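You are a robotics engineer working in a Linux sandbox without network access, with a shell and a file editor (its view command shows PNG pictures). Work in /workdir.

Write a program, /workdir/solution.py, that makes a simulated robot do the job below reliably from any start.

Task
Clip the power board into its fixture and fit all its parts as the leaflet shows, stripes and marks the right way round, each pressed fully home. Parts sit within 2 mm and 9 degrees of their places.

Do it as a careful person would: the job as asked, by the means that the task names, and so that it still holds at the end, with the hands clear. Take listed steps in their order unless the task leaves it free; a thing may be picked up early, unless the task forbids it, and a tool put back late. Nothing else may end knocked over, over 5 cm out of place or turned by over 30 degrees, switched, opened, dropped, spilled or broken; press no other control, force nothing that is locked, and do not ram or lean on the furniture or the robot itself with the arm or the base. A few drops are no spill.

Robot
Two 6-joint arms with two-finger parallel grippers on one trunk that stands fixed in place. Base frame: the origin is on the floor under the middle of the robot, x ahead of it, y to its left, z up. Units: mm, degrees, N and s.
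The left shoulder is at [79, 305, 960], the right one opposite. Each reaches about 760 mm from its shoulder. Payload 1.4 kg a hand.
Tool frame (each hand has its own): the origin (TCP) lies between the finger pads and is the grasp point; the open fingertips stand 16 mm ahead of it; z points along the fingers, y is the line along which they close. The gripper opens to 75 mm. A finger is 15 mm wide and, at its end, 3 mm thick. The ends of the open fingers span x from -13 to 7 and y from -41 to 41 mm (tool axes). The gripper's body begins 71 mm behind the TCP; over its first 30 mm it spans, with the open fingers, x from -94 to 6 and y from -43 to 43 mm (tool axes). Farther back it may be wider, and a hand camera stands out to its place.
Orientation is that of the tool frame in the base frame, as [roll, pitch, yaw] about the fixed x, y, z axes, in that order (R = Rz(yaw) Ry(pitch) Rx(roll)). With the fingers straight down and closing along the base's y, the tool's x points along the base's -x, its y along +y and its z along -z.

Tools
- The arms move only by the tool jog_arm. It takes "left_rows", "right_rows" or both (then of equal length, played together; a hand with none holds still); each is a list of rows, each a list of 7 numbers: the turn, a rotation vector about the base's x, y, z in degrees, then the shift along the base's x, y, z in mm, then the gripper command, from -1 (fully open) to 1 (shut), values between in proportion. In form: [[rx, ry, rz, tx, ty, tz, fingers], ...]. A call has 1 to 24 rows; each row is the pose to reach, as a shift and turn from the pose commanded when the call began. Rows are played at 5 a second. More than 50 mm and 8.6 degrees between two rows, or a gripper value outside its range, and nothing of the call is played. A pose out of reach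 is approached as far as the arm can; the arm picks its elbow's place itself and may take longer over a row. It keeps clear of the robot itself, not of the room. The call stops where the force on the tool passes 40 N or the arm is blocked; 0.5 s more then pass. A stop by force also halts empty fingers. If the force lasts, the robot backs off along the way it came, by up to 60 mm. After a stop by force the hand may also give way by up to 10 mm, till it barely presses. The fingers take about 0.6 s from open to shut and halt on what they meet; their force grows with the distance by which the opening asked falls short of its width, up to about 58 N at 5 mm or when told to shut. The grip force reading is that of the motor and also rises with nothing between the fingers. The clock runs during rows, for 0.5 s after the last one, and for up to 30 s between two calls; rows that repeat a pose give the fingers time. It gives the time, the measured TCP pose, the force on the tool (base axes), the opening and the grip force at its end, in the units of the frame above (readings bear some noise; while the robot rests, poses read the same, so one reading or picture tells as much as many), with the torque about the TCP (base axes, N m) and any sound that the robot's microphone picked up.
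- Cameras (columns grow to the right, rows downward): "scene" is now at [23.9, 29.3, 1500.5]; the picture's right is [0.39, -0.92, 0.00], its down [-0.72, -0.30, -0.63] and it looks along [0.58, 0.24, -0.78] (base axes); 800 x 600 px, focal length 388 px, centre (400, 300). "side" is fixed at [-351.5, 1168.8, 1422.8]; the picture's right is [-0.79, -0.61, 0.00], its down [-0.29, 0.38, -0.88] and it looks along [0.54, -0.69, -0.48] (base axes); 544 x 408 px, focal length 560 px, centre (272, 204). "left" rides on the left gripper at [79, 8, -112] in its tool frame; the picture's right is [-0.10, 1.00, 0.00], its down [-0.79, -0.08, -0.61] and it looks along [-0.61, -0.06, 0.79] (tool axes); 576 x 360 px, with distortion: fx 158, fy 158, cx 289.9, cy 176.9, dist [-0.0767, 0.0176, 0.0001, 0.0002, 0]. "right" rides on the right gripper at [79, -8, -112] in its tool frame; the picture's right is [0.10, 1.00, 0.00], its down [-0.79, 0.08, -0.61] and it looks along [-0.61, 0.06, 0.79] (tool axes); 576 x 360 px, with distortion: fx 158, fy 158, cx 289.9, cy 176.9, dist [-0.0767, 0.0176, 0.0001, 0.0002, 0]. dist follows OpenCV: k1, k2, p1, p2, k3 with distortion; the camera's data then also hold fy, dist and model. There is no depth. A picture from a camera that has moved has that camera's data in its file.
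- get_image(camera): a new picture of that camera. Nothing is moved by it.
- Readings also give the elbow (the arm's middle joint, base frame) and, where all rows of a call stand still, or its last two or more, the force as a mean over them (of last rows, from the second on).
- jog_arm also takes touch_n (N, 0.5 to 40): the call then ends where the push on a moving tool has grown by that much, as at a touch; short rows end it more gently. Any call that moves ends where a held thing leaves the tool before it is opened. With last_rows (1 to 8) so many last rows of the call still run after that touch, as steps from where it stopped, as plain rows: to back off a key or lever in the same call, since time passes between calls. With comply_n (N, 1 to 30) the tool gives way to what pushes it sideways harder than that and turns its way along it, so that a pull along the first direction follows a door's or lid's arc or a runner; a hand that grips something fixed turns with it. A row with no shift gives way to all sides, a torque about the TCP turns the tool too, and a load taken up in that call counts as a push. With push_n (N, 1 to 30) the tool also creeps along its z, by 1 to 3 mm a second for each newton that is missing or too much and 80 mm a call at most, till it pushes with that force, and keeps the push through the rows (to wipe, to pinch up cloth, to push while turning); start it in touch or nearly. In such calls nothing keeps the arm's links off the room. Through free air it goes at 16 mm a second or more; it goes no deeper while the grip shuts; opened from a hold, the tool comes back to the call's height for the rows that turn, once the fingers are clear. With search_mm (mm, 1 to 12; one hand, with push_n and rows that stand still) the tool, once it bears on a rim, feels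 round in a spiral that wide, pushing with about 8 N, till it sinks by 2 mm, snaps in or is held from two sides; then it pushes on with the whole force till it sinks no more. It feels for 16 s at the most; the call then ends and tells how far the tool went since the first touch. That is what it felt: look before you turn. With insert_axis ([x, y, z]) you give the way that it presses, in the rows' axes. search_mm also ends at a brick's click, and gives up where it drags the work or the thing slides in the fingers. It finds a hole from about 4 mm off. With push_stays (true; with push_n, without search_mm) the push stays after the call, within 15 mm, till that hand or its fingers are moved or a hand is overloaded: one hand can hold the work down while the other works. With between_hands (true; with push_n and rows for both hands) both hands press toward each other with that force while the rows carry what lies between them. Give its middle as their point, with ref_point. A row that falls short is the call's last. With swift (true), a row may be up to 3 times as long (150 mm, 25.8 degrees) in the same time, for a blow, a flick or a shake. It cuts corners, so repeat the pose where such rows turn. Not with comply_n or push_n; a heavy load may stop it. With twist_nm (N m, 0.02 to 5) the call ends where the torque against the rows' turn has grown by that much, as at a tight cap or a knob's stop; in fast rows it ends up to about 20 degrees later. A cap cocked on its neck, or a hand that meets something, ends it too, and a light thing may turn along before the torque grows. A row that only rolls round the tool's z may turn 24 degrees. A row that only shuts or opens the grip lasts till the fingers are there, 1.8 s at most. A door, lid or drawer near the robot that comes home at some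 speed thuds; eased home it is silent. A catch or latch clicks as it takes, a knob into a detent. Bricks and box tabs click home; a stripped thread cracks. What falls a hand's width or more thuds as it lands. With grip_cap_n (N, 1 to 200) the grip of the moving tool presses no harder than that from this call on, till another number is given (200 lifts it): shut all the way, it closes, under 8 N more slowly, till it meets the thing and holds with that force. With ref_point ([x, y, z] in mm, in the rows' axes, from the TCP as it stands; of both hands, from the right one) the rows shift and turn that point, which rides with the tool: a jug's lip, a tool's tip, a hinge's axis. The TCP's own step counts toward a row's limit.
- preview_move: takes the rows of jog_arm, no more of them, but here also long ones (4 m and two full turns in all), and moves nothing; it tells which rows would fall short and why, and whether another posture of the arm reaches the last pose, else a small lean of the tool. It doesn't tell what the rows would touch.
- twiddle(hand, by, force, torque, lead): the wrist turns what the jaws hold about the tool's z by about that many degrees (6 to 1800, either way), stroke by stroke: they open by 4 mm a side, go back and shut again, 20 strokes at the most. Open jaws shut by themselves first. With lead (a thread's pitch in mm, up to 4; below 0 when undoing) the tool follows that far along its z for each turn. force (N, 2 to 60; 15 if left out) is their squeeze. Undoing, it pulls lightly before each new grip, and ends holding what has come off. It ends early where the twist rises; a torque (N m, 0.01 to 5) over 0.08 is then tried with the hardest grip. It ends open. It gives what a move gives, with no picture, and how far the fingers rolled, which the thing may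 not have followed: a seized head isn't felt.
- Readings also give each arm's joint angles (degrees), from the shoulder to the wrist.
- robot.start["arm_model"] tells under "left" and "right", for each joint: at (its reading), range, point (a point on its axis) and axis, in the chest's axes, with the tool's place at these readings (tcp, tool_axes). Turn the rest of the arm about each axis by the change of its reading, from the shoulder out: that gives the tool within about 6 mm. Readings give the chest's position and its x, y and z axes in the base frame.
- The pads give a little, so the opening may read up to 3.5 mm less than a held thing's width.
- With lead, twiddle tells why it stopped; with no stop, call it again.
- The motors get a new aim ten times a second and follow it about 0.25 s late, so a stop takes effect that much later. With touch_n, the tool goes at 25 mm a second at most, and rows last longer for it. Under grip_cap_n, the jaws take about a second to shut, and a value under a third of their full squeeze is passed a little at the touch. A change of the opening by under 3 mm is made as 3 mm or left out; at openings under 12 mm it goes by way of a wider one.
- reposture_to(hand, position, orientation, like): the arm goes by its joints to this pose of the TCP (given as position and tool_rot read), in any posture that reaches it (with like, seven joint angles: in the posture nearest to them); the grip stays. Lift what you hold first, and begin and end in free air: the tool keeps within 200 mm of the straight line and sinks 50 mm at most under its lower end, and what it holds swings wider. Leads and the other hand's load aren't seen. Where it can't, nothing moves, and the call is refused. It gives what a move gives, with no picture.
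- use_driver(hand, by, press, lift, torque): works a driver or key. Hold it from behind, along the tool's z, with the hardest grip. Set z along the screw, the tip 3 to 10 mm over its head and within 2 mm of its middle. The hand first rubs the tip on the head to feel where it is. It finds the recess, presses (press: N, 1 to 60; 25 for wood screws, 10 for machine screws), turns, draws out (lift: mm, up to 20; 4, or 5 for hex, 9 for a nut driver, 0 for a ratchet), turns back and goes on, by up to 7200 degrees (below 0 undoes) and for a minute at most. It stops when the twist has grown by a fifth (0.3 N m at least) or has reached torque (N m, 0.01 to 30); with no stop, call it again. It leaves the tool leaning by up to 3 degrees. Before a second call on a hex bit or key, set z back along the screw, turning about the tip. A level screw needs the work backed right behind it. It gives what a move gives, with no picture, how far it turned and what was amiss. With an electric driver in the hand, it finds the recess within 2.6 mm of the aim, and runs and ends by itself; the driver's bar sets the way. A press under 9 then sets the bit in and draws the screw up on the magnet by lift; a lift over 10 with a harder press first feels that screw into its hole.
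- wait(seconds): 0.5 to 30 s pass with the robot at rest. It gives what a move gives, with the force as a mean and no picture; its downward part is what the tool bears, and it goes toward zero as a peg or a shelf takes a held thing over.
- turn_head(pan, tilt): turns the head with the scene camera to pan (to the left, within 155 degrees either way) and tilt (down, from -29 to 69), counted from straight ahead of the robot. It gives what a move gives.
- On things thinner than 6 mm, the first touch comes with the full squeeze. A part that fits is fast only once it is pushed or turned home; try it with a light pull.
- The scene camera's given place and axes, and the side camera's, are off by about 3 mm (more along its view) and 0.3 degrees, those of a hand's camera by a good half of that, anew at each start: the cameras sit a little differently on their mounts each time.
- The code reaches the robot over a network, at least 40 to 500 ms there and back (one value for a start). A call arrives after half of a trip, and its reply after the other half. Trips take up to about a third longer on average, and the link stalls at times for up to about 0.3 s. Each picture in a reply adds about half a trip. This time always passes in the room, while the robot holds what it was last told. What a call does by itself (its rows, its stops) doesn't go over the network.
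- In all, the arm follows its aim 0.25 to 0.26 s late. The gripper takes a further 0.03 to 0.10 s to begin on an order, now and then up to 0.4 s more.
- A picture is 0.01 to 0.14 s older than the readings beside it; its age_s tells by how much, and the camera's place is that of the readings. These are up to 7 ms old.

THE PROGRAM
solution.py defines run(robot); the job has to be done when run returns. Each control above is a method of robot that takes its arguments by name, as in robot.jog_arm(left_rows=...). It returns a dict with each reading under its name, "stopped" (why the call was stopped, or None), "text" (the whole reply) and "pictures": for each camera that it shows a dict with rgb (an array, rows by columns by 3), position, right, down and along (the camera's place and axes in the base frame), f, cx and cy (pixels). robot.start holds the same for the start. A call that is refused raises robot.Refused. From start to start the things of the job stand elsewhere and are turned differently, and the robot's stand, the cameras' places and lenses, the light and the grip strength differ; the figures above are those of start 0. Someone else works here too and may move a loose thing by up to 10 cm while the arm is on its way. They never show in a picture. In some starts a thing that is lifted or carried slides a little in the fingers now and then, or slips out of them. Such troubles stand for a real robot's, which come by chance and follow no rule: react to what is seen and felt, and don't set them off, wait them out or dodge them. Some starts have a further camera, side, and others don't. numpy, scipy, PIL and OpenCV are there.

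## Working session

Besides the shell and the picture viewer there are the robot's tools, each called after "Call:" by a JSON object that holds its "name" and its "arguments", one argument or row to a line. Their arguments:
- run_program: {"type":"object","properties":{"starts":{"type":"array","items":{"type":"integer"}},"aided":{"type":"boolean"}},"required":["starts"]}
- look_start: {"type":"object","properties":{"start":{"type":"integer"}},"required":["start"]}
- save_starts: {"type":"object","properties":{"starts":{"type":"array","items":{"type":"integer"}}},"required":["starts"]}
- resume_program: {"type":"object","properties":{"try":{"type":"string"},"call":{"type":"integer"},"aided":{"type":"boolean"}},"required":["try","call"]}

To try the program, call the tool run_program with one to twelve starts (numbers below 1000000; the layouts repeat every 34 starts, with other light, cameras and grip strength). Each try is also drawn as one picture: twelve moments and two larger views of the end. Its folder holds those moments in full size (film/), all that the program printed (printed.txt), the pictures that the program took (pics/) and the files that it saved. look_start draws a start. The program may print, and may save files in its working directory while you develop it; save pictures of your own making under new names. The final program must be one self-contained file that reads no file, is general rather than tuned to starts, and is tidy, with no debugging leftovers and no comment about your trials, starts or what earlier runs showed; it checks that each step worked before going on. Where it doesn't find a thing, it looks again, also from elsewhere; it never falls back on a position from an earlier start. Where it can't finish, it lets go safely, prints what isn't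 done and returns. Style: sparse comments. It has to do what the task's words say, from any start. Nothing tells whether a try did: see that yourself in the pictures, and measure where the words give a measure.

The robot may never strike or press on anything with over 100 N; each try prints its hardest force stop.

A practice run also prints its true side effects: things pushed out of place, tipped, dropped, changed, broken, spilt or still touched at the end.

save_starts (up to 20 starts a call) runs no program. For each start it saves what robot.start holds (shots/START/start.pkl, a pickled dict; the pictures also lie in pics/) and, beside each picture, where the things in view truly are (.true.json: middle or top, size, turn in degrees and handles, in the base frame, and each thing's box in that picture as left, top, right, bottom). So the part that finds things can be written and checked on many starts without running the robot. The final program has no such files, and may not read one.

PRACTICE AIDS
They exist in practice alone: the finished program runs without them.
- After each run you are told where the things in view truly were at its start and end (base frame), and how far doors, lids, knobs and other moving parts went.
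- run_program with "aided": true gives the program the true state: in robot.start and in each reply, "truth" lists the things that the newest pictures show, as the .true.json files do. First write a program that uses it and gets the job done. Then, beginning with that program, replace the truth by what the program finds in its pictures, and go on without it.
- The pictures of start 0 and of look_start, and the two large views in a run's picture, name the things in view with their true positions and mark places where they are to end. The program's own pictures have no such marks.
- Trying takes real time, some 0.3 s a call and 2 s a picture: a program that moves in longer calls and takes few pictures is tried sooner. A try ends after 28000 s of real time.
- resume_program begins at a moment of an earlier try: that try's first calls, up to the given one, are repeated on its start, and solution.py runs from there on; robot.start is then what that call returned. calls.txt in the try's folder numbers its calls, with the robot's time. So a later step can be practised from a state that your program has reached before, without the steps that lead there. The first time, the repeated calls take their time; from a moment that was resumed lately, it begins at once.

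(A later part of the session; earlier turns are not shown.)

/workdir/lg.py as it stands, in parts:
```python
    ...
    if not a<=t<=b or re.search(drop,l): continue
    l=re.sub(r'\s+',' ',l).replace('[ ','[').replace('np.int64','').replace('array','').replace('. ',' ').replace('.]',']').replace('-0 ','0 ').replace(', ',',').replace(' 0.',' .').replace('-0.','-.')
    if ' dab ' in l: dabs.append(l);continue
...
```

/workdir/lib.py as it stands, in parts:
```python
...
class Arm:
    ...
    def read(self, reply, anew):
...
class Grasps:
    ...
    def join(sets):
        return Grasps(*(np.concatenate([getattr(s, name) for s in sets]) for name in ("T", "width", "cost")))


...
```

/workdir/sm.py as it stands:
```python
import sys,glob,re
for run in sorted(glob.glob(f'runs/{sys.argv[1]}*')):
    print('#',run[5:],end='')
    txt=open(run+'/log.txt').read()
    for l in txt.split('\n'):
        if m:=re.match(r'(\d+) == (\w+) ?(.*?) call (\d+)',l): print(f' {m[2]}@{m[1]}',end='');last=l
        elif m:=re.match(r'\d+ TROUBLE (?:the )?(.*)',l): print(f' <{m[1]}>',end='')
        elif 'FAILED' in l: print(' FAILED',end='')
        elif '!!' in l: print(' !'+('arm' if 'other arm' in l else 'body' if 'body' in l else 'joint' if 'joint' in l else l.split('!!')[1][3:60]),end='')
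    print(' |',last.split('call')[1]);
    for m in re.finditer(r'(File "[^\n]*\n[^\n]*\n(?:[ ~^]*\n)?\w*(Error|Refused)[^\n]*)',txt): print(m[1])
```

Call:
{"name": "run_program", "arguments": {
  "starts": [136,139,145,146],
  "aided": true
}}

```text
start 136: the program ran to its end; ended at 2468 s after 1308 calls; force stops 0; side effects: pb transformer is still touched; picture: runs/048_start136/film.png
truly, at the start (base frame, mm): power board middle [473.0, 584.0, 763.0], turned -154.0 degrees; signal header middle [611.0, 58.0, 746.0], turned -21.0 degrees; small capacitor middle [463.0, 198.0, 749.0], turned 99.0 degrees; small capacitor middle [657.0, -78.0, 748.0], turned 151.0 degrees; board relay middle [504.0, 203.0, 754.0], turned -111.0 degrees; board relay middle [394.0, -172.0, 753.0], turned -86.0 degrees; ring choke middle [261.0, 592.0, 758.0], turned -173.0 degrees; transformer middle [502.0, -254.0, 759.0], turned -86.0 degrees; three-way terminal middle [284.0, 354.0, 747.0], turned -124.0 degrees; four-way terminal middle [343.0, 62.0, 747.0], turned -125.0 degrees; large capacitor middle [221.0, 641.0, 752.0], turned 151.0 degrees; large capacitor middle [235.0, 473.0, 752.0], turned 72.0 degrees; finned regulator middle [671.0, 148.0, 751.0], turned -112.0 degrees; cartridge fuse middle [530.0, 198.0, 746.0], turned -50.0 degrees; narrow kitting plate middle [325.0, 504.0, 744.0], turned -79.0 degrees; front left swing clip middle [441.0, 327.0, 759.0], turned to 0.0 degrees (shut 0.0, open 90.0)
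truly, at the end (base frame, mm): power board middle [493.0, 227.0, 760.0], turned -79.0 degrees; signal header middle [502.0, 145.0, 757.0], turned -79.0 degrees; small capacitor middle [492.0, 195.0, 762.0], turned -79.0 degrees; small capacitor middle [497.0, 170.0, 762.0], turned 107.0 degrees; board relay middle [451.0, 200.0, 759.0], turned -78.0 degrees; board relay middle [444.0, 237.0, 759.0], turned -79.0 degrees; ring choke middle [472.0, 288.0, 763.0], turned 101.0 degrees; transformer middle [527.0, 219.0, 772.0], turned -78.0 degrees; three-way terminal middle [435.0, 281.0, 759.0], turned -78.0 degrees; four-way terminal middle [460.0, 155.0, 759.0], turned -79.0 degrees; large capacitor middle [221.0, 641.0, 752.0], turned 151.0 degrees; large capacitor middle [235.0, 473.0, 752.0], turned 72.0 degrees; finned regulator middle [671.0, 148.0, 751.0], turned -112.0 degrees; cartridge fuse middle [483.0, 242.0, 766.0], turned -79.0 degrees; back right swing clip middle [541.0, 129.0, 759.0], turned to 90.0 degrees (shut 0.0, open 90.0); front right swing clip middle [487.0, 118.0, 759.0], turned to 90.0 degrees (shut 0.0, open 90.0)
truly, parts that move: front left swing clip turns from 0 (shut) to 90 (open) degrees: 0 at the start, 0 to 90 on the way, 90 at the end; back left swing clip turns from 0 (shut) to 90 (open) degrees: 0 at the start, 0 to 90 on the way, 90 at the end; front right swing clip turns from 0 (shut) to 90 (open) degrees: 0 at the start, 0 to 90 on the way, 90 at the end; back right swing clip turns from 0 (shut) to 90 (open) degrees: 0 at the start, 0 to 90 on the way, 90 at the end

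start 139: the program ran to its end; ended at 2594 s after 1268 calls; force stops 0; side effects: pb sink is still touched; picture: runs/048_start139/film.png
truly, at the start (base frame, mm): power board middle [589.0, 427.0, 765.0], turned 32.0 degrees; signal header middle [287.0, -270.0, 746.0], turned 52.0 degrees; small capacitor middle [435.0, -20.0, 749.0], turned -1.0 degrees; small capacitor middle [565.0, -189.0, 748.0], turned -28.0 degrees; board relay middle [342.0, -17.0, 753.0], turned -155.0 degrees; board relay middle [296.0, 7.0, 753.0], turned -69.0 degrees; ring choke middle [362.0, 179.0, 756.0], turned -123.0 degrees; transformer middle [509.0, 22.0, 760.0], turned -133.0 degrees; three-way terminal middle [336.0, 513.0, 747.0], turned 170.0 degrees; four-way terminal middle [610.0, -257.0, 747.0], turned 53.0 degrees; large capacitor middle [553.0, 226.0, 752.0], turned -32.0 degrees; large capacitor middle [320.0, 254.0, 752.0], turned 11.0 degrees; finned regulator middle [252.0, -155.0, 751.0], turned -143.0 degrees; cartridge fuse middle [311.0, 142.0, 745.0], turned -15.0 degrees; front right swing clip middle [433.0, -65.0, 759.0], turned to 0.0 degrees (shut 0.0, open 90.0); wide kitting plate middle [421.0, -256.0, 749.0], turned -97.0 degrees
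truly, at the end (base frame, mm): power board middle [477.0, 40.0, 760.0], turned -97.0 degrees; signal header middle [460.0, -42.0, 757.0], turned -97.0 degrees; small capacitor middle [463.0, -16.0, 762.0], turned 79.0 degrees; small capacitor middle [466.0, 9.0, 762.0], turned -96.0 degrees; board relay middle [434.0, 65.0, 759.0], turned -97.0 degrees; board relay middle [429.0, 27.0, 759.0], turned -97.0 degrees; ring choke middle [479.0, 106.0, 763.0], turned 83.0 degrees; transformer middle [509.0, 16.0, 765.0], turned -97.0 degrees; three-way terminal middle [440.0, 109.0, 759.0], turned -97.0 degrees; four-way terminal middle [424.0, -18.0, 759.0], turned -97.0 degrees; large capacitor middle [553.0, 226.0, 752.0], turned -32.0 degrees; large capacitor middle [320.0, 254.0, 752.0], turned 11.0 degrees; finned regulator middle [433.0, -107.0, 824.0], turned -14.0 degrees; cartridge fuse middle [472.0, 56.0, 766.0], turned 83.0 degrees; front right swing clip middle [437.0, -61.0, 759.0], turned to 90.0 degrees (shut 0.0, open 90.0); back right swing clip middle [493.0, -68.0, 759.0], turned to 90.0 degrees (shut 0.0, open 90.0)
truly, parts that move: front right swing clip turns from 0 (shut) to 90 (open) degrees: 0 at the start, 0 to 90 on the way, 90 at the end; front left swing clip turns from 0 (shut) to 90 (open) degrees: 0 at the start, 0 to 90 on the way, 90 at the end; back left swing clip turns from 0 (shut) to 90 (open) degrees: 0 at the start, 0 to 90 on the way, 90 at the end; back right swing clip turns from 0 (shut) to 90 (open) degrees: 0 at the start, 0 to 90 on the way, 90 at the end

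start 145: the program ran to its end; ended at 2398 s after 1422 calls; force stops 1, the hardest at 40 N; side effects: none; picture: runs/048_start145/film.png
truly, at the start (base frame, mm): power board middle [547.0, 376.0, 767.0], turned 97.0 degrees; signal header middle [469.0, -73.0, 746.0], turned 79.0 degrees; small capacitor middle [309.0, -65.0, 748.0], turned 170.0 degrees; small capacitor middle [370.0, -350.0, 748.0], turned 36.0 degrees; board relay middle [369.0, -95.0, 753.0], turned -54.0 degrees; board relay middle [607.0, 102.0, 753.0], turned -146.0 degrees; ring choke middle [256.0, 413.0, 756.0], turned -9.0 degrees; transformer middle [680.0, -126.0, 759.0], turned -99.0 degrees; three-way terminal middle [305.0, 389.0, 747.0], turned 91.0 degrees; four-way terminal middle [484.0, -369.0, 747.0], turned 79.0 degrees; large capacitor middle [437.0, 241.0, 752.0], turned 147.0 degrees; large capacitor middle [356.0, 161.0, 752.0], turned 155.0 degrees; finned regulator middle [322.0, -263.0, 751.0], turned 28.0 degrees; cartridge fuse middle [495.0, -292.0, 754.0], turned 52.0 degrees; front left swing clip middle [440.0, 179.0, 759.0], turned to 0.0 degrees (shut 0.0, open 90.0); back left swing clip middle [504.0, 184.0, 759.0], turned to 0.0 degrees (shut 0.0, open 90.0)
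truly, at the end (base frame, mm): power board middle [480.0, 72.0, 760.0], turned -86.0 degrees; signal header middle [464.0, -9.0, 758.0], turned -127.0 degrees; small capacitor middle [475.0, 40.0, 762.0], turned -86.0 degrees; small capacitor middle [477.0, 15.0, 762.0], turned 95.0 degrees; board relay middle [435.0, 50.0, 759.0], turned -86.0 degrees; board relay middle [433.0, 89.0, 759.0], turned -86.0 degrees; ring choke middle [468.0, 137.0, 763.0], turned -86.0 degrees; transformer middle [516.0, 55.0, 765.0], turned -86.0 degrees; three-way terminal middle [429.0, 133.0, 759.0], turned -86.0 degrees; four-way terminal middle [438.0, 5.0, 759.0], turned -86.0 degrees; large capacitor middle [529.0, 158.0, 764.0], turned -15.0 degrees; large capacitor middle [513.0, 107.0, 769.0], turned -86.0 degrees; finned regulator middle [520.0, 5.0, 768.0], turned -86.0 degrees; cartridge fuse middle [472.0, 88.0, 769.0], turned 94.0 degrees; back left swing clip middle [500.0, 180.0, 759.0], turned to 90.0 degrees (shut 0.0, open 90.0); front left swing clip middle [445.0, 176.0, 759.0], turned to 90.0 degrees (shut 0.0, open 90.0)
truly, parts that move: front left swing clip turns from 0 (shut) to 90 (open) degrees: 0 at the start, 0 to 90 on the way, 90 at the end; back left swing clip turns from 0 (shut) to 90 (open) degrees: 0 at the start, 0 to 90 on the way, 90 at the end; front right swing clip turns from 0 (shut) to 90 (open) degrees: 0 at the start, 0 to 90 on the way, 90 at the end; back right swing clip turns from 0 (shut) to 90 (open) degrees: 0 at the start, 0 to 90 on the way, 89.6 at the end

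start 146: the program ran to its end; ended at 2373 s after 1314 calls; force stops 0; side effects: pb big2 is still touched; picture: runs/048_start146/film.png
truly, at the start (base frame, mm): power board middle [641.0, 329.0, 767.0], turned -94.0 degrees; signal header middle [371.0, 21.0, 746.0], turned 45.0 degrees; small capacitor middle [487.0, 73.0, 749.0], turned 75.0 degrees; small capacitor middle [358.0, -59.0, 748.0], turned -36.0 degrees; board relay middle [531.0, 70.0, 754.0], turned -100.0 degrees; board relay middle [271.0, -240.0, 753.0], turned 116.0 degrees; ring choke middle [402.0, 380.0, 756.0], turned 10.0 degrees; transformer middle [662.0, -180.0, 759.0], turned -22.0 degrees; three-way terminal middle [396.0, 283.0, 747.0], turned -24.0 degrees; four-way terminal middle [409.0, -134.0, 747.0], turned -15.0 degrees; large capacitor middle [467.0, 554.0, 752.0], turned 71.0 degrees; large capacitor middle [645.0, 59.0, 752.0], turned -62.0 degrees; finned regulator middle [635.0, -105.0, 751.0], turned 169.0 degrees; cartridge fuse middle [324.0, -111.0, 745.0], turned 160.0 degrees; front left swing clip middle [514.0, 136.0, 759.0], turned to 0.0 degrees (shut 0.0, open 90.0); narrow kitting plate middle [478.0, 344.0, 744.0], turned -102.0 degrees
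truly, at the end (base frame, mm): power board middle [522.0, 23.0, 760.0], turned -102.0 degrees; signal header middle [498.0, -57.0, 757.0], turned -103.0 degrees; small capacitor middle [509.0, -7.0, 762.0], turned -102.0 degrees; small capacitor middle [503.0, -31.0, 762.0], turned 77.0 degrees; board relay middle [481.0, 52.0, 759.0], turned -102.0 degrees; board relay middle [474.0, 14.0, 759.0], turned -103.0 degrees; ring choke middle [530.0, 89.0, 763.0], turned -102.0 degrees; transformer middle [552.0, -4.0, 765.0], turned -102.0 degrees; three-way terminal middle [491.0, 95.0, 759.0], turned -102.0 degrees; four-way terminal middle [464.0, -30.0, 759.0], turned -102.0 degrees; large capacitor middle [467.0, 554.0, 752.0], turned 71.0 degrees; large capacitor middle [563.0, 47.0, 770.0], turned -105.0 degrees; finned regulator middle [542.0, -53.0, 768.0], turned -101.0 degrees; cartridge fuse middle [519.0, 41.0, 766.0], turned -102.0 degrees; back left swing clip middle [572.0, 120.0, 759.0], turned to 90.0 degrees (shut 0.0, open 90.0); front right swing clip middle [473.0, -74.0, 759.0], turned to 90.0 degrees (shut 0.0, open 90.0)
truly, parts that move: front left swing clip turns from 0 (shut) to 90 (open) degrees: 0 at the start, 0 to 90 on the way, 90 at the end; front right swing clip turns from 0 (shut) to 90 (open) degrees: 0 at the start, 0 to 90 on the way, 90 at the end; back right swing clip turns from 0 (shut) to 90 (open) degrees: 0 at the start, 0 to 90 on the way, 90 at the end; back left swing clip turns from 0 (shut) to 90 (open) degrees: 0 at the start, 0 to 90 on the way, 90 at the end
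```

```bash
cd /workdir; python sm.py 048; cat > wt.py <<'E'
import sys,glob,os,re
for run in sorted(glob.glob(f'runs/{sys.argv[1]}*')):
    marks={int(m[2]):(int(m[1]),int(m[3])) for m in re.finditer(r'(\d+) == .*? call (\d+) cpu (\d+)',open(run+'/log.txt').read())}
    t0=None;o=[]
    for c,(t,cpu) in marks.items():
        w=os.path.getmtime(f'{run}/state{c}.pkl');t0=t0 or w;o.append(f'{t}/{cpu}/{w-t0:.0f}')
    print(run,len(glob.glob(run+'/shot*')),*o[::3],o[-1])
E
python wt.py 048; nproc; uptime; free -m
```

```text
# 048_start136 0@0 1@116 2@237 3@274 4@289 5@304 6@320 7@354 8@766 9@854 !heard: snap'] 10@926 11@1005 <small capacitor doesn't go in @go_on_to.fill.fit_part> <small capacitor doesn't go in @go_on_to.fill.fit_part> 12@1464 13@1643 !stopped in row 11 (left hand): the held thing left the to <left hand lost its hold @meet.travel.follow [ 56  39 115 -32  11 -76] [-74  12  86  72   0   1]> 14@1781 <right hand doesn't get to where it should @insert.push_home.dab [-74  11  86  72   0   1] [61 66 58 13 37 36]> <relay doesn't go in @go_on_to.fill.fit_part> 15@2139 !heard: snap'] 16@2245 !heard: snap'] 17@2366 FAILED |  1248 cpu 499 MB 417
# 048_start139 0@0 1@153 2@290 3@330 4@346 5@365 6@386 7@411 8@566 9@723 !heard: snap'] 10@855 11@968 12@1140 <small capacitor doesn't go in @go_on_to.fill.fit_part> !arm !arm <right arm has no clear way @gauge.gauge.meet [69 59 57 49 46  0] [ 10  57  74  66 -37  68]> 13@1691 14@1758 15@1827 !heard: snap'] 16@1988 !heard: snap'] 17@2109 <transformer doesn't go in @go_on_to.fill.fit_part> 18@2514 FAILED |  1226 cpu 450 MB 381
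# 048_start145 0@0 1@66 2@77 3@117 4@133 5@148 6@165 7@188 8@324 9@498 <fuse doesn't sit right @fill.fit_part.insert> !stopped in row 1 (left hand): the force on the tool passe <fuse doesn't sit right @fill.fit_part.insert> 10@793 11@863 12@1011 13@1128 14@1226 15@1284 !heard: snap'] 16@1388 !heard: snap'] 17@1494 18@1550 !stopped in row 3 (right hand): the arm was blocked; the c <right hand doesn't get to where it should @insert.push_home.dab [  5  29 121  37 -38  39] [39 45 88  9 20 31]> !stopped in row 3 (right hand): the arm was blocked; the c <right hand doesn't get to where it should @insert.push_home.dab [  5  29 121  37 -38  39] [39 46 88  9 21 32]> <regulator is not where it was @set_aside.put_down.check> !heard: snap'] 19@1938 !heard: snap'] 20@2088 <large capacitor doesn't sit right @fill.fit_part.insert> FAILED |  1258 cpu 375 MB 443
# 048_start146 0@0 1@85 2@179 3@226 4@239 5@257 6@296 7@312 8@484 9@567 !heard: snap'] 10@673 11@725 12@819 <small capacitor doesn't go in @go_on_to.fill.fit_part> <small capacitor doesn't go in @go_on_to.fill.fit_part> 13@1265 14@1370 15@1421 !heard: snap'] 16@1590 !heard: snap'] 17@1694 18@1756 <right hand doesn't get to where it should @fetch.set_aside.pick [ 24  29 130  -7 -42  70] [  8  83  27  53 -49 -68]> <regulator doesn't go in @go_on_to.fill.fit_part> !heard: snap'] 19@2165 FAILED |  1212 cpu 367 MB 423
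runs/048_start136 365 0/0/0 274/82/474 320/84/538 854/329/1405 1464/404/2862 2139/470/4792 2366/499/5212
runs/048_start139 335 0/0/0 330/111/549 386/113/621 723/229/1180 1140/271/2053 1827/382/3778 2514/450/5290 2514/450/5290
runs/048_start145 368 0/0/0 117/24/196 165/27/262 498/141/826 1011/188/1952 1284/215/2767 1550/249/3474 2088/375/4810
runs/048_start146 348 0/0/0 226/54/384 296/57/480 567/192/961 819/213/1462 1421/276/3147 1756/318/4004 2165/367/5042
2
 13:38:48 up 16:55,  0 users,  load average: 0.88, 0.55, 0.41
               total        used        free      shared  buff/cache   available
Mem:            3984         421        2933          13         921        3562
Swap:              0           0           0
```

```bash
cd /workdir && python wt.py 046 | cut -c1-200; python wt.py 045 | cut -c1-150 | head -12;  python wt.py 044 | cut -c1-150 | head -5; for r in runs/046* runs/048*; do echo $r $(stat -c %y $r/state0.pkl | cut -c12-19) $(stat -c %y $r/log.txt | cut -c12-19); done
```

```text
runs/046_start136 219 0/0/0 128/27/186
runs/046_start137 146 0/0/0 272/96/445
runs/046_start138 349 0/0/0 293/131/511 339/134/555 696/260/1195 1420/550/2416 1672/574/2888 2006/610/3599 2702/700/5224 2743/758/5330
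runs/046_start139 88 0/0/0 328/113/516
runs/046_start140 542 0/0/0 536/213/907 581/216/964 773/278/1276 1117/312/2033 2429/524/6466 3237/612/9466 3426/635/9994
runs/046_start141 370 0/0/0 269/98/463 347/101/536 714/224/1138 1285/295/2222 2839/925/4695 2839/925/4695
runs/046_start142 216 0/0/0 378/89/552 456/92/621 676/209/995 1697/547/2748
runs/046_start143 87 0/0/0 152/39/229
runs/046_start136 08:18:04 08:56:53
runs/046_start137 08:17:43 08:35:53
runs/046_start138 08:18:04 09:46:54
runs/046_start139 08:17:45 08:35:45
runs/046_start140 08:17:46 11:18:25
runs/046_start141 08:18:06 09:54:33
runs/046_start142 08:17:45 09:05:31
runs/046_start143 08:18:05 08:35:46
runs/048_start136 12:05:25 13:35:34
runs/048_start139 12:05:25 13:35:31
runs/048_start145 12:05:26 13:36:08
runs/048_start146 12:05:25 13:35:33Traceback (most recent call last):
  File "/workdir/wt.py", line 7, in <module>
    print(run,len(glob.glob(run+'/shot*')),*o[::3],o[-1])
                                                   ~^^^^
IndexError: list index out of range
Traceback (most recent call last):
  File "/workdir/wt.py", line 7, in <module>
    print(run,len(glob.glob(run+'/shot*')),*o[::3],o[-1])
                                                   ~^^^^
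IndexError: list index out of range
```

```bash
cd /workdir && grep -v "board 0\|fixture 0" runs/048_start136/log.txt | awk '$1>=1005 && $1<=1465' | sed 's/  */ /g; s/\[ /[/g; s/small cap/sc/; s/np.int64//' | cut -c1-105 | grep -v "shift\|plan"
```

```text
1005 see 179 l choke 0.82 159 0.92 |T 1 -0 0 y-180 t0
1005 sits True 2 [-1.7 -0.5 1.1 0.3 1.3 0.3] 40
1005 see 180 l fuse 0.93 126 0.92 |T -1 -1 -1 y0 t-153
1005 sits True 1 [-0.3 0.2 0.5 1.4 -2.8 0.1] 40
1005 == 11 fit the scacitor call 438 cpu 351 MB 257
1010 see 181 r sc 0.87 444 0.88 [-1 -1 1 -2 3 -1] |T -1 -3 -0 y10 t4
1018 see 182 r sc 0.88 144 0.81 [0 0 -1 3 -2 0] |T -1 -2 0 y6 t3
1019 see 183 r sc 0.86 134 0.81 [0 0 0 0 -1 0] |T -1 -2 0 y4 t3
1023 seize right True 14.4 16 [0.2 0.3 0. 0. -0. -0. ]
1034 weigh 24 [(0, 0, 249), (12, -50, 176), (9, -50, 163), (1, -50, 154)]
1034 see 186 l sc 0.73 250 0.9 [1 0 -2 -1 -2 -4] |T -1 -1 -0 y-5 t1
1034 see 187 r sc 0.82 122 0.82 [0 -1 1 0 0 1] |T -1 -1 0 y-4 t1
1034 see 188 r sc 0.81 122 0.81 [0 -1 1 0 0 1] |T -1 -1 0 y-4 t1
1034 gauged [-12.1 7. 3.3 113.9 -28.5 110.2] moved [0.5 -1. 0.7 -1.6 -2.2 -2.9]
1052 see 190 r sc 0.88 166 0.68 |T -1 -0 1 y-7 t1
1052 see 191 r sc 0.84 157 0.67 |T -1 -0 1 y-7 t1
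1052 see 192 l sc 0.81 53 0.9 [0 0 -1 0 0 0] |T -1 0 1 y-7 t1
1055 see 193 l sc 0.73 61 0.87 [0 0 0 0 0 0] |T -1 -0 1 y-7 t1
1056 see 194 l sc 0.79 90 0.87 [0 0 0 0 0 0] |T -1 -1 0 y-7 t1
1060 seize left True 14.6 16 [-0.5 -0.1 0.2 0. 0.1 -0. ]
1070 see 196 r sc 0.74 63 0.91 [0 2 1 4 -1 -17] |T -0 -0 1 y-24 t1
1070 see 197 l sc 0.44 12 0.61 [0 0 0 0 0 0] |T -0 -0 1 y-24 t1
1070 see 198 l sc 0.45 13 0.61 [0 0 0 0 0 0] |T -0 -0 1 y-24 t1
1070 see 199 l sc 0.43 11 0.59 [0 0 0 0 0 0] |T -0 -0 1 y-24 t1
1086 see 201 r sc 0.87 132 0.74 [0 -3 4 -4 1 9] |T -3 1 3 y-18 t1
1086 see 202 l sc 0.75 46 0.82 [1 0 -1 0 -2 1] |T -3 1 2 y-17 t-0
1086 see 203 l sc 0.76 46 0.82 [1 0 -1 0 -2 1] |T -3 1 2 y-17 t-0
1092 see 205 r sc 0.82 112 0.86 [0 1 -1 0 0 2] |T -1 -0 0 y-9 t-1
1092 see 206 l sc 0.77 41 0.74 [0 0 0 0 0 0] |T -1 -0 0 y-9 t-1
1092 see 207 l sc 0.75 40 0.74 [0 0 0 0 0 0] |T -1 -0 0 y-9 t-1
1092 gauged [-0.1 -3.8 30.8 -123.3 128.9 2.8] moved [-0. -0.6 0.7 -0.7 -0.1 -5.8]
1102 see 209 l sc 0.72 29 0.8 |T -1 -1 -0 y-10 t-2
1102 see 210 l sc 0.72 20 0.8 |T -1 -1 -0 y-10 t-2
1108 dab 1 [-3.5 0. 0. ] [-3.9 0.8 0. 4.8] 4.79
1114 dab 2 [0.2 -0.5 0. ] [0. 0.5 0. 4.7] 4.79
1120 dab 3 [0.1 -1.1 0. ] [0.5 -0.2 0. 4.2] 4.79
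1125 dab 4 [-0.2 -1.1 -0. ] [1.2 -0.6 -0. 4.7] 4.79
1130 dab 5 [-0.5 -1. -0. ] [-1.1 0.3 -0. 4.6] 4.71
1135 dab 6 [-0.2 -1.2 0.1] [0.5 0.6 0.1 4.6] 4.71
1140 dab 7 [-0.6 -1.8 0. ] [-1.4 -0.2 0. 4.5] 4.71
1146 dab 8 [-0.2 -2.2 -0. ] [-0.3 -1.6 -0. 4.6] 4.69
1151 dab 9 [-0.1 -1.4 0. ] [-0.2 -1.1 0. 4.5] 4.69
1157 dab 10 [0.1 0.3 -0. ] [0.1 0.8 -0. 4.4] 4.69
1163 dab 11 [0. 1. -0.1] [-0.7 0.4 -0. 4.4] 4.62
1168 dab 12 [0.2 1.4 -0.1] [-0.5 0.8 -0.1 4.4] 4.62
1173 dab 13 [1. 1.6 0.1] [-0.1 1.9 0.1 4.4] 4.62
1178 dab 14 [0.6 -1.4 -0. ] [-0.1 -2.8 -0. 4.3] 4.62
1184 dab 15 [0.6 -0.7 0.1] [0.7 -0.8 0.1 4.3] 4.58
1186 TROUBLE the scacitor doesn't go in @go_on_to.fill.fit_part
1195 weigh 24 [(0, 0, 139), (13, -5, 139), (12, -5, 138), (21, -5, 138)]
1195 see 227 r sc 0.87 140 0.89 [-1 0 0 3 0 -4] |T -1 -1 -0 y-13 t1
1195 weigh 16 [(0, 0, 18), (7, -8, 21), (8, -6, 18), (1, -9, 20)]
1195 see 228 l sc 0.6 24 0.51 [0 1 1 -2 0 1] |T -1 -1 1 y-12 t-1
1195 see 229 l sc 0.6 22 0.51 [0 1 1 -2 0 1] |T -1 -1 1 y-12 t-1
1210 weigh 14 [(0, 0, 204), (7, -6, 204), (1, -6, 200), (13, -12, 205)]
1210 see 230 r sc 0.94 201 0.96 [0 1 0 1 0 0] |T -1 -1 1 y-17 t1
1210 weigh 9 [(0, 0, 37), (5, -6, 41), (8, -11, 39), (1, -10, 37)]
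1210 see 231 l sc 0.8 35 0.62 [0 0 -1 0 0 1] |T -1 -1 0 y-16 t0
1210 see 232 l sc 0.8 36 0.64 [0 0 -1 0 0 1] |T -1 -1 0 y-16 t0
1225 weigh 7 [(0, 0, 112), (4, -1, 109), (6, -8, 107), (1, -10, 108)]
1225 see 234 r sc 0.93 109 0.92 [0 0 0 0 0 0] |T -1 -1 0 y-12 t0
1225 weigh 7 [(0, 0, 34), (4, -5, 27), (1, -14, 29), (3, -22, 30)]
1225 see 235 l sc 0.72 34 0.54 [0 0 0 0 0 1] |T -1 -1 0 y-11 t-0
1225 see 236 l sc 0.71 34 0.52 [0 0 0 0 0 1] |T -1 -1 0 y-11 t-0
1225 gauged [-0.2 -4.6 31.4 -124.6 128.8 1.3] moved [0.1 1.5 -0.5 1.2 0.1 -0.7]
1230 see 238 l sc 0.67 12 0.81 |T 1 -0 -1 y-11 t-1
1230 see 239 l sc 0.68 16 0.8 |T 1 -0 -1 y-11 t-1
1238 dab 1 [-3.5 0. 0. ] [-3.3 -1.7 -0. 3.7] 3.67
1243 dab 2 [-0.2 1.4 -0. ] [-0.4 0.1 -0. 3.7] 3.68
1248 dab 3 [0.2 1.4 -0. ] [-0.4 1. -0. 3.1] 3.68
1252 dab 4 [0.5 0.8 -0.1] [0.9 0.1 -0.1 3.6] 3.68
1258 dab 5 [0.2 0.5 -0. ] [-1.2 -0.5 -0. 3.5] 3.67
1262 dab 6 [0.6 0.5 -0.1] [1. -0.9 -0.1 3.5] 3.67
1267 dab 7 [0.4 1.3 0. ] [0.1 1. 0. 3. ] 3.67
1272 dab 8 [0.3 0.2 0. ] [0.5 0.4 0. 3.5] 3.63
1278 dab 9 [0.2 -0.2 -0. ] [0.6 -0.7 -0. 3.4] 3.63
1283 dab 10 [-0.2 -0.4 -0.2] [0. -1.6 -0.2 3.4] 3.63
1289 dab 11 [-0.2 2.2 -0.1] [-1. 2. -0.1 3.3] 3.54
1294 dab 12 [-0.3 0.5 -0.1] [0.7 0.9 -0.1 2.7] 3.54
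1299 dab 13 [-0.6 0. -0.1] [-1.7 0.8 -0.1 3.3] 3.54
1305 dab 14 [-0.2 -0.5 -0.2] [-0.5 -0.2 -0.2 3.3] 3.54
1310 dab 15 [0.6 2.3 -0.1] [-0.1 2.5 -0.1 3.3] 3.47
1312 TROUBLE the scacitor doesn't go in @go_on_to.fill.fit_part
1327 weigh 24 [(23, -5, 23), (7, -5, 22), (9, -5, -4), (22, -5, -4)]
1327 see 255 l sc 0.7 33 0.68 [-10 9 -3 -14 -4 21] |T -1 0 8 y21 t75
1333 weigh 13 [(0, 0, -132), (12, -28, -142), (3, -1, -170), (2, -47, -181)]
1333 see 256 l sc 0.22 -106 0.22 [0 0 0 0 0 0] |T -1 0 8 y21 t75
1333 weigh 13 [(0, 0, -90), (3, -1, -103), (12, -28, -93), (2, -47, -101)]
1333 see 257 l sc 0.16 -84 0.17 [0 0 0 0 0 0] |T -1 0 8 y21 t75
1333 ident 258 [373.2 15.4] small ca 555 M0.22 m0.68 p0.72 |
1333 weigh 24 [(4, 0, 96), (20, 0, 80), (0, 0, 73), (2, 0, 72)]
1345 weigh 13 [(0, 0, 66), (2, -26, 80), (3, -24, 76), (1, -23, 63)]
1345 see 259 l sc 0.73 72 0.76 [-1 2 1 5 10 7] |T -2 -1 0 y160 t-5
1350 weigh 5 [(2, -13, 349), (1, -27, 334), (3, -14, 162), (0, 0, 73)]
1350 see 260 l sc 0.79 329 0.82 [2 0 -1 5 -2 -19] |T -3 -2 -0 y-0 t0
1355 weigh 2 [(0, 0, 112), (1, -28, 97)]
1355 see 261 l sc 0.69 101 0.77 [-1 0 0 -1 0 -1] |T -2 -1 -0 y-0 t-1
1368 weigh 2 [(0, 0, 92), (1, -43, 98)]
1368 see 262 r sc 0.85 88 0.84 [-1 0 0 0 1 0] |T -1 -0 0 y0 t-1
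1370 see 263 r sc 0.86 94 0.81 [0 0 0 0 0 0] |T -1 -0 -0 y0 t-1
1374 seize right True 14.4 16 [1.1 0.2 0. 0. -0.2 -0. ]
1383 weigh 24 [(0, 0, 256), (3, -50, 267), (8, -50, 266), (9, -50, 263)]
1383 see 266 l sc 0.86 178 0.59 [0 -3 -1 -8 -1 2] |T -0 1 -1 y2 t-7
1383 weigh 12 [(0, 0, 35), (1, -45, 74), (7, -45, 37), (4, -51, 37)]
1383 see 267 r sc 0.92 24 0.95 [0 0 1 0 0 -1] |T -1 2 -0 y2 t-6
1383 see 268 r sc 0.91 24 0.94 [0 0 1 0 0 -1] |T -1 2 -0 y2 t-6
1392 weigh 5 [(0, 0, 345), (1, -7, 9), (3, -44, 30), (2, -49, 21)]
1392 see 270 l sc 0.86 335 0.82 [0 2 0 6 2 -1] |T 0 -0 1 y2 t-1
1392 see 271 r sc 0.92 128 0.88 [0 0 0 0 0 -1] |T 0 -0 1 y1 t-1
1392 see 272 r sc 0.93 129 0.87 [0 0 0 0 0 -1] |T 0 -0 1 y1 t-1
1392 gauged [-2.1 12.6 -0.8 60.1 -51. 86.5] moved [0. -1.3 0. -1.4 0.4 -1.1]
1407 see 274 r sc 0.92 85 0.76 |T -2 -1 -0 y1 t-3
1407 see 275 r sc 0.91 72 0.77 |T -2 -1 -0 y1 t-3
1407 see 276 l sc 0.91 132 0.85 [0 1 0 0 0 -1] |T -1 -1 0 y1 t-2
1410 see 277 l sc 0.92 142 0.82 [0 0 0 0 0 0] |T -1 -2 0 y1 t-2
1414 see 278 l sc 0.91 132 0.79 [0 0 0 0 0 0] |T -2 -2 -0 y1 t-2
1421 seize left True 14.5 16 [0.1 0.5 0.1 -0.3 0. -0. ]
1430 see 280 r sc 0.81 164 0.83 [-1 1 2 1 1 -3] |T -1 -0 2 y-5 t-2
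1430 see 281 l sc 0.9 143 0.46 [0 0 0 0 0 2] |T -1 -0 1 y-2 t-2
1430 see 282 l sc 0.9 152 0.47 [0 0 0 0 0 2] |T -1 -0 1 y-2 t-2
1430 gauged [-3.7 0.4 28.2 0.6 161.9 -1.1] moved [-0.7 -0. 0.6 0.7 0.7 -1.5]
1439 see 284 l sc 0.94 159 0.84 |T -1 -2 -0 y-2 t-2
1439 see 285 l sc 0.92 153 0.86 |T -1 -2 -0 y-2 t-2
1447 dab 1 [-3.5 0. 0. ] [-4.6 0.3 -0. 4.9] 4.9
1453 dab 2 [0.8 -0.2 -0.1] [0.4 -2.3 -0.1 4.7] 4.9
1458 dab 3 [0.6 0.7 -0.1] [0.4 -0.6 -0.1 -0.8] 4.9
1464 see 290 l sc 0.79 98 0.9 |T -0 -2 0 y0 t0
1464 sits True 3 [0.9 -0.4 1.7 -0.5 -3.7 0.5] 128
1464 see 291 l fuse 0.91 252 0.93 |T -1 -1 -1 y0 t-152
1464 sits True 1 [-0.9 0.3 1.9 0.8 -3. 0.1] 40
1464 see 292 l header 0.96 186 0.89 |T 0 -1 -0 y0 t0
1464 sits True 0 [-0.5 -0.6 -0. -0.2 1.1 0. ] 123
1464 == 12 fit the scacitor call 708 cpu 404 MB 257
```

```bash
cd /workdir && cat > dabs.py <<'E'
import sys,glob,re
for run in sorted(glob.glob(f'runs/{sys.argv[1]}*')):
    print('#',run[5:]);last='';d=[];g=''
    def flush(end):
        global d
        if d and (len(sys.argv)<3 or re.search(sys.argv[2],head)): print(head,'n',len([x for x in d if x[0]=='(']),end,*(d if len(d)>(int(sys.argv[3]) if len(sys.argv)>3 else 99) else []))
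        d=[]
    for l in open(run+'/log.txt'):
        l=re.sub(r'\s+',' ',l).replace('[ ','[').replace(' ]',']').replace('-0 ','0 ')
        if m:=re.search(r'dab (\d+) \[(.*?)\] \[(.*?)\]',l):
            if not d: head=l.split()[0]+' '+last
            v=[float(x) for x in m[3].split()];d.append('('+' '.join(f'{x*10:.0f}' for x in v).replace('-0','0')+')')
        elif m:=re.search(r' press (\d+)',l):
            if d and int(m[1]): d.append('P'+m[1])
        elif 'snap' in l and d: d.append('snap')
        elif 'TROUBLE' in l: flush('FAIL')
        elif 'sits' in l or '==' in l: flush('ok')
        elif (m:=re.search(r'see \d+ (. \D+) .*(\|T.*)',l)) and not d and 'board' not in l: last=m[1]+m[2]
E
python dabs.py 048 . 9
```

```text
# 048_start136
269 l fuse|T -1 -1 0 y-178 t-101  n 1 ok
843 l header|T -1 0 0 y0 t0  n 2 ok
907 l fuse|T 0 -1 0 y180 t-121  n 2 ok
989 l choke|T 0 0 0 y180 t-1  n 3 ok
1108 l small cap|T -1 -1 0 y-10 t-2  n 15 FAIL (-39 8 0 48) (0 5 0 47) (5 -2 0 42) (12 -6 0 47) (-11 3 0 46) (5 6 1 46) (-14 -2 0 45) (-3 -16 0 46) (-2 -11 0 45) (1 8 0 44) (-7 4 0 44) (-5 8 -1 44) (-1 19 1 44) (-1 -28 0 43) (7 -8 1 43)
1238 l small cap|T 1 0 -1 y-11 t-1  n 15 FAIL (-33 -17 0 37) (-4 1 0 37) (-4 10 0 31) (9 1 -1 36) (-12 -5 0 35) (10 -9 -1 35) (1 10 0 30) (5 4 0 35) (6 -7 0 34) (0 -16 -2 34) (-10 20 -1 33) (7 9 -1 27) (-17 8 -1 33) (-5 -2 -2 33) (-1 25 -1 33)
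1447 l small cap|T -1 -2 0 y-2 t-2  n 3 ok
1626 l small cap|T 0 -2 0 y-6 t-1  n 3 ok
1771 l relay|T -1 -2 -1 y1 t0  n 2 ok
1868 r relay|T -1 0 0 y0 t0  n 8 FAIL (-59 25 0 91) (15 -69 1 116) (-3 -9 0 49) P8 P17 (-8 33 -1 41) P8 P17 (25 -114 1 66) (5 22 1 102) (22 -98 3 73) (-14 -56 -1 75)
1956 r relay|T -1 0 0 y-1 t-1  n 15 FAIL (-43 -91 3 62) (-11 -10 3 74) (-13 -41 -2 74) (-7 8 0 77) (-43 15 1 77) (0 11 1 78) (25 -24 -2 76) (-1 10 2 70) (-25 -35 -1 77) (4 -13 -2 74) (-7 -7 -1 77) (21 0 -2 73) (-20 -17 -2 78) (31 -3 1 79) (3 25 2 78)
2108 l relay|T -1 -2 -2 y-1 t-1  n 6 ok
2228 l four-way|T -1 -2 1 y0 t0  n 2 ok
2351 l three-way|T 0 -2 1 y0 t1  n 2 ok
# 048_start139
324 r small cap|T 0 -2 -1 y-1 t-2  n 1 ok
702 l header|T 0 -1 0 y-2 t-1  n 3 ok
810 l fuse|T 2 0 -3 y0 t-3  n 6 ok
955 l choke|T 0 0 1 y178 t-1  n 2 ok
1121 l small cap|T 0 -1 0 y-2 t0  n 2 ok
1261 l small cap|T 1 -1 0 y-10 t0  n 15 FAIL (-56 13 0 52) (3 -4 1 47) (-35 14 -1 52) (0 -5 0 45) (19 4 0 51) (3 14 0 50) (17 -3 0 50) (-4 15 0 50) (-17 -2 1 49) (4 12 0 50) (-4 -23 1 49) (9 -4 1 49) (-18 -23 1 48) (-7 -6 1 43) (-8 11 0 49)
1674 r small cap|T 0 1 0 y5 t-2  n 3 ok
1746 l relay|T 1 1 0 y1 t-2  n 2 ok
1800 l relay|T 0 0 -1 y-1 t-2  n 4 ok
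1934 l four-way|T 0 0 0 y0 t-1  n 7 ok
2088 r three-way|T 0 0 0 y0 t-1  n 2 ok
2260 l transform|T 1 1 1 y-180 t0  n 15 FAIL (-21 -3 0 61) (4 15 0 61) (-8 -12 0 61) (-5 2 1 61) (5 -4 1 59) (0 3 0 63) (0 -7 0 67) (1 -22 0 60) (-19 -2 1 60) (-10 20 1 60) (-8 6 0 58) (24 -1 -1 59) (27 -7 -2 60) (2 3 -1 58) (12 -10 0 59)
2486 l transform|T 1 1 0 y0 t-1  n 4 ok
# 048_start145
112  n 1 ok
462 l header|T 0 1 -1 y-2 t-4  n 7 ok
573 r fuse|T 2 -1 -1 y-180 t1  n 2 ok
697 l fuse|T -2 -1 -5 y180 t-51  n 5 ok (-10 -12 2 -30) (25 7 -4 -3) (-6 2 -1 -8) (-3 4 -2 -6) (-11 1 5) P8 P17 P23 P27 P31 P35
835 l choke|T -1 1 1 y0 t-1  n 6 ok
941 l small cap|T 0 0 -1 y2 t-2  n 14 ok (-23 -23 0 56) (6 -4 0 55) (2 19 -1 55) (-25 7 -1 55) (2 1 -1 54) (2 -4 1 55) (-12 21 0 54) (-2 13 -1 53) (-5 11 -1 52) (-7 -7 0 50) (8 18 -2 51) (7 11 -1 51) (17 1 -1 51) (-11 -2 2 -2)
1101 l small cap|T 1 -1 -1 y-3 t-1  n 5 ok
1166 l relay|T 2 -1 -1 y0 t1  n 12 ok (27 -2 0 45) (17 16 -2 51) (14 6 2 50) (10 -2 1 51) (19 1 1 52) (-25 22 0 49) (-3 -13 1 47) (-2 -8 0 47) (-7 2 1 50) (-13 4 -1 46) (29 7 0 53) (12 13 0 -3)
1270 l relay|T 0 -2 -1 y0 t-1  n 3 ok
1375 l four-way|T 0 -1 -1 y-1 t-1  n 2 ok
1460 r three-way|T 1 -1 -1 y0 t2  n 3 ok
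1531 r transform|T 1 -3 -2 y0 t-1  n 3 ok
1673 r regulator|T 0 -2 -3 y-2 t0  n 2 FAIL
1706 r regulator|T 0 -3 -3 y-2 t0  n 2 FAIL
1908 r regulator|T 1 -2 -3 y-1 t0  n 4 ok
2070 r large cap|T 0 -1 0 y0 t0  n 2 ok
2258 l large cap|T 1 1 -2 y-20 t-1  n 7 ok (12 -12 0 39) (7 16 -1 46) (17 23 -1 45) (-5 12 -1 45) (24 -9 -1 45) (-3 -10 2 15) P17 P23 P27 P31 P35 (10 -15 1 11) P17 P23 P27 P31 P35 P8 P17 P23 P27 P31 P35
# 048_start146
210 l small cap|T -2 0 -1 y-5 t2  n 3 ok
557 l header|T -1 0 0 y0 t0  n 2 ok
643 l fuse|T -1 1 1 y0 t56  n 5 ok
715 l choke|T -1 0 1 y-179 t0  n 2 ok
809 l small cap|T 0 0 0 y1 t-2  n 2 ok
944 r small cap|T 0 1 0 y-5 t0  n 15 FAIL (-19 -2 1 42) (12 -4 1 41) (2 -12 0 42) (3 10 0 42) (-6 11 -1 41) (1 1 0 43) (-12 17 0 42) (-5 1 0 40) (14 0 0 41) (-7 -14 0 40) (-9 2 0 41) (11 7 0 41) (29 -5 2 25) P8 P17 (17 6 -4 38) (18 -10 -4 37)
1052 r small cap|T 0 1 -1 y0 t0  n 15 FAIL (-16 -3 0 41) (10 12 0 47) (1 -9 0 40) (-2 8 0 40) (7 -17 0 42) (6 -5 0 40) (-11 -1 0 38) (6 -1 0 37) (-10 0 0 35) (10 2 2 41) (-21 7 1 37) (-5 -6 0 35) (16 8 -2 41) (0 19 0 33) (-6 5 0 32) P8 P17
1256 l small cap|T 0 -1 0 y-3 t-2  n 2 ok
1314 r relay|T 1 1 0 y-1 t0  n 10 ok (38 -7 0 48) (-8 9 -1 48) (-6 2 0 48) (-2 8 0 47) (7 3 0 47) (1 -12 0 47) (14 6 -1 47) (-13 4 0 46) (5 -7 0 46) (-19 -2 0 -7)
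1412 r relay|T 0 1 -1 y0 t-1  n 2 ok
1570 r four-way|T 0 0 0 y-1 t0  n 3 ok
1679 r three-way|T -1 2 0 y0 t-1  n 2 ok
1739 r transform|T 1 -2 0 y0 t0  n 3 ok
1933 r regulator|T 1 1 -1 y1 t-1  n 15 FAIL (-41 24 0 49) (4 2 -1 47) (0 -5 -1 50) (-6 9 0 49) (-13 0 1 50) (17 21 -1 52) (-9 -20 0 49) (24 10 0 47) (6 -9 1 46) (20 4 0 46) (0 -15 2 45) (-8 -20 1 48) (-26 -3 1 47) (-11 0 0 45) (28 -8 -1 47)
2118 r regulator|T 1 1 -1 y-1 t0  n 7 ok
```

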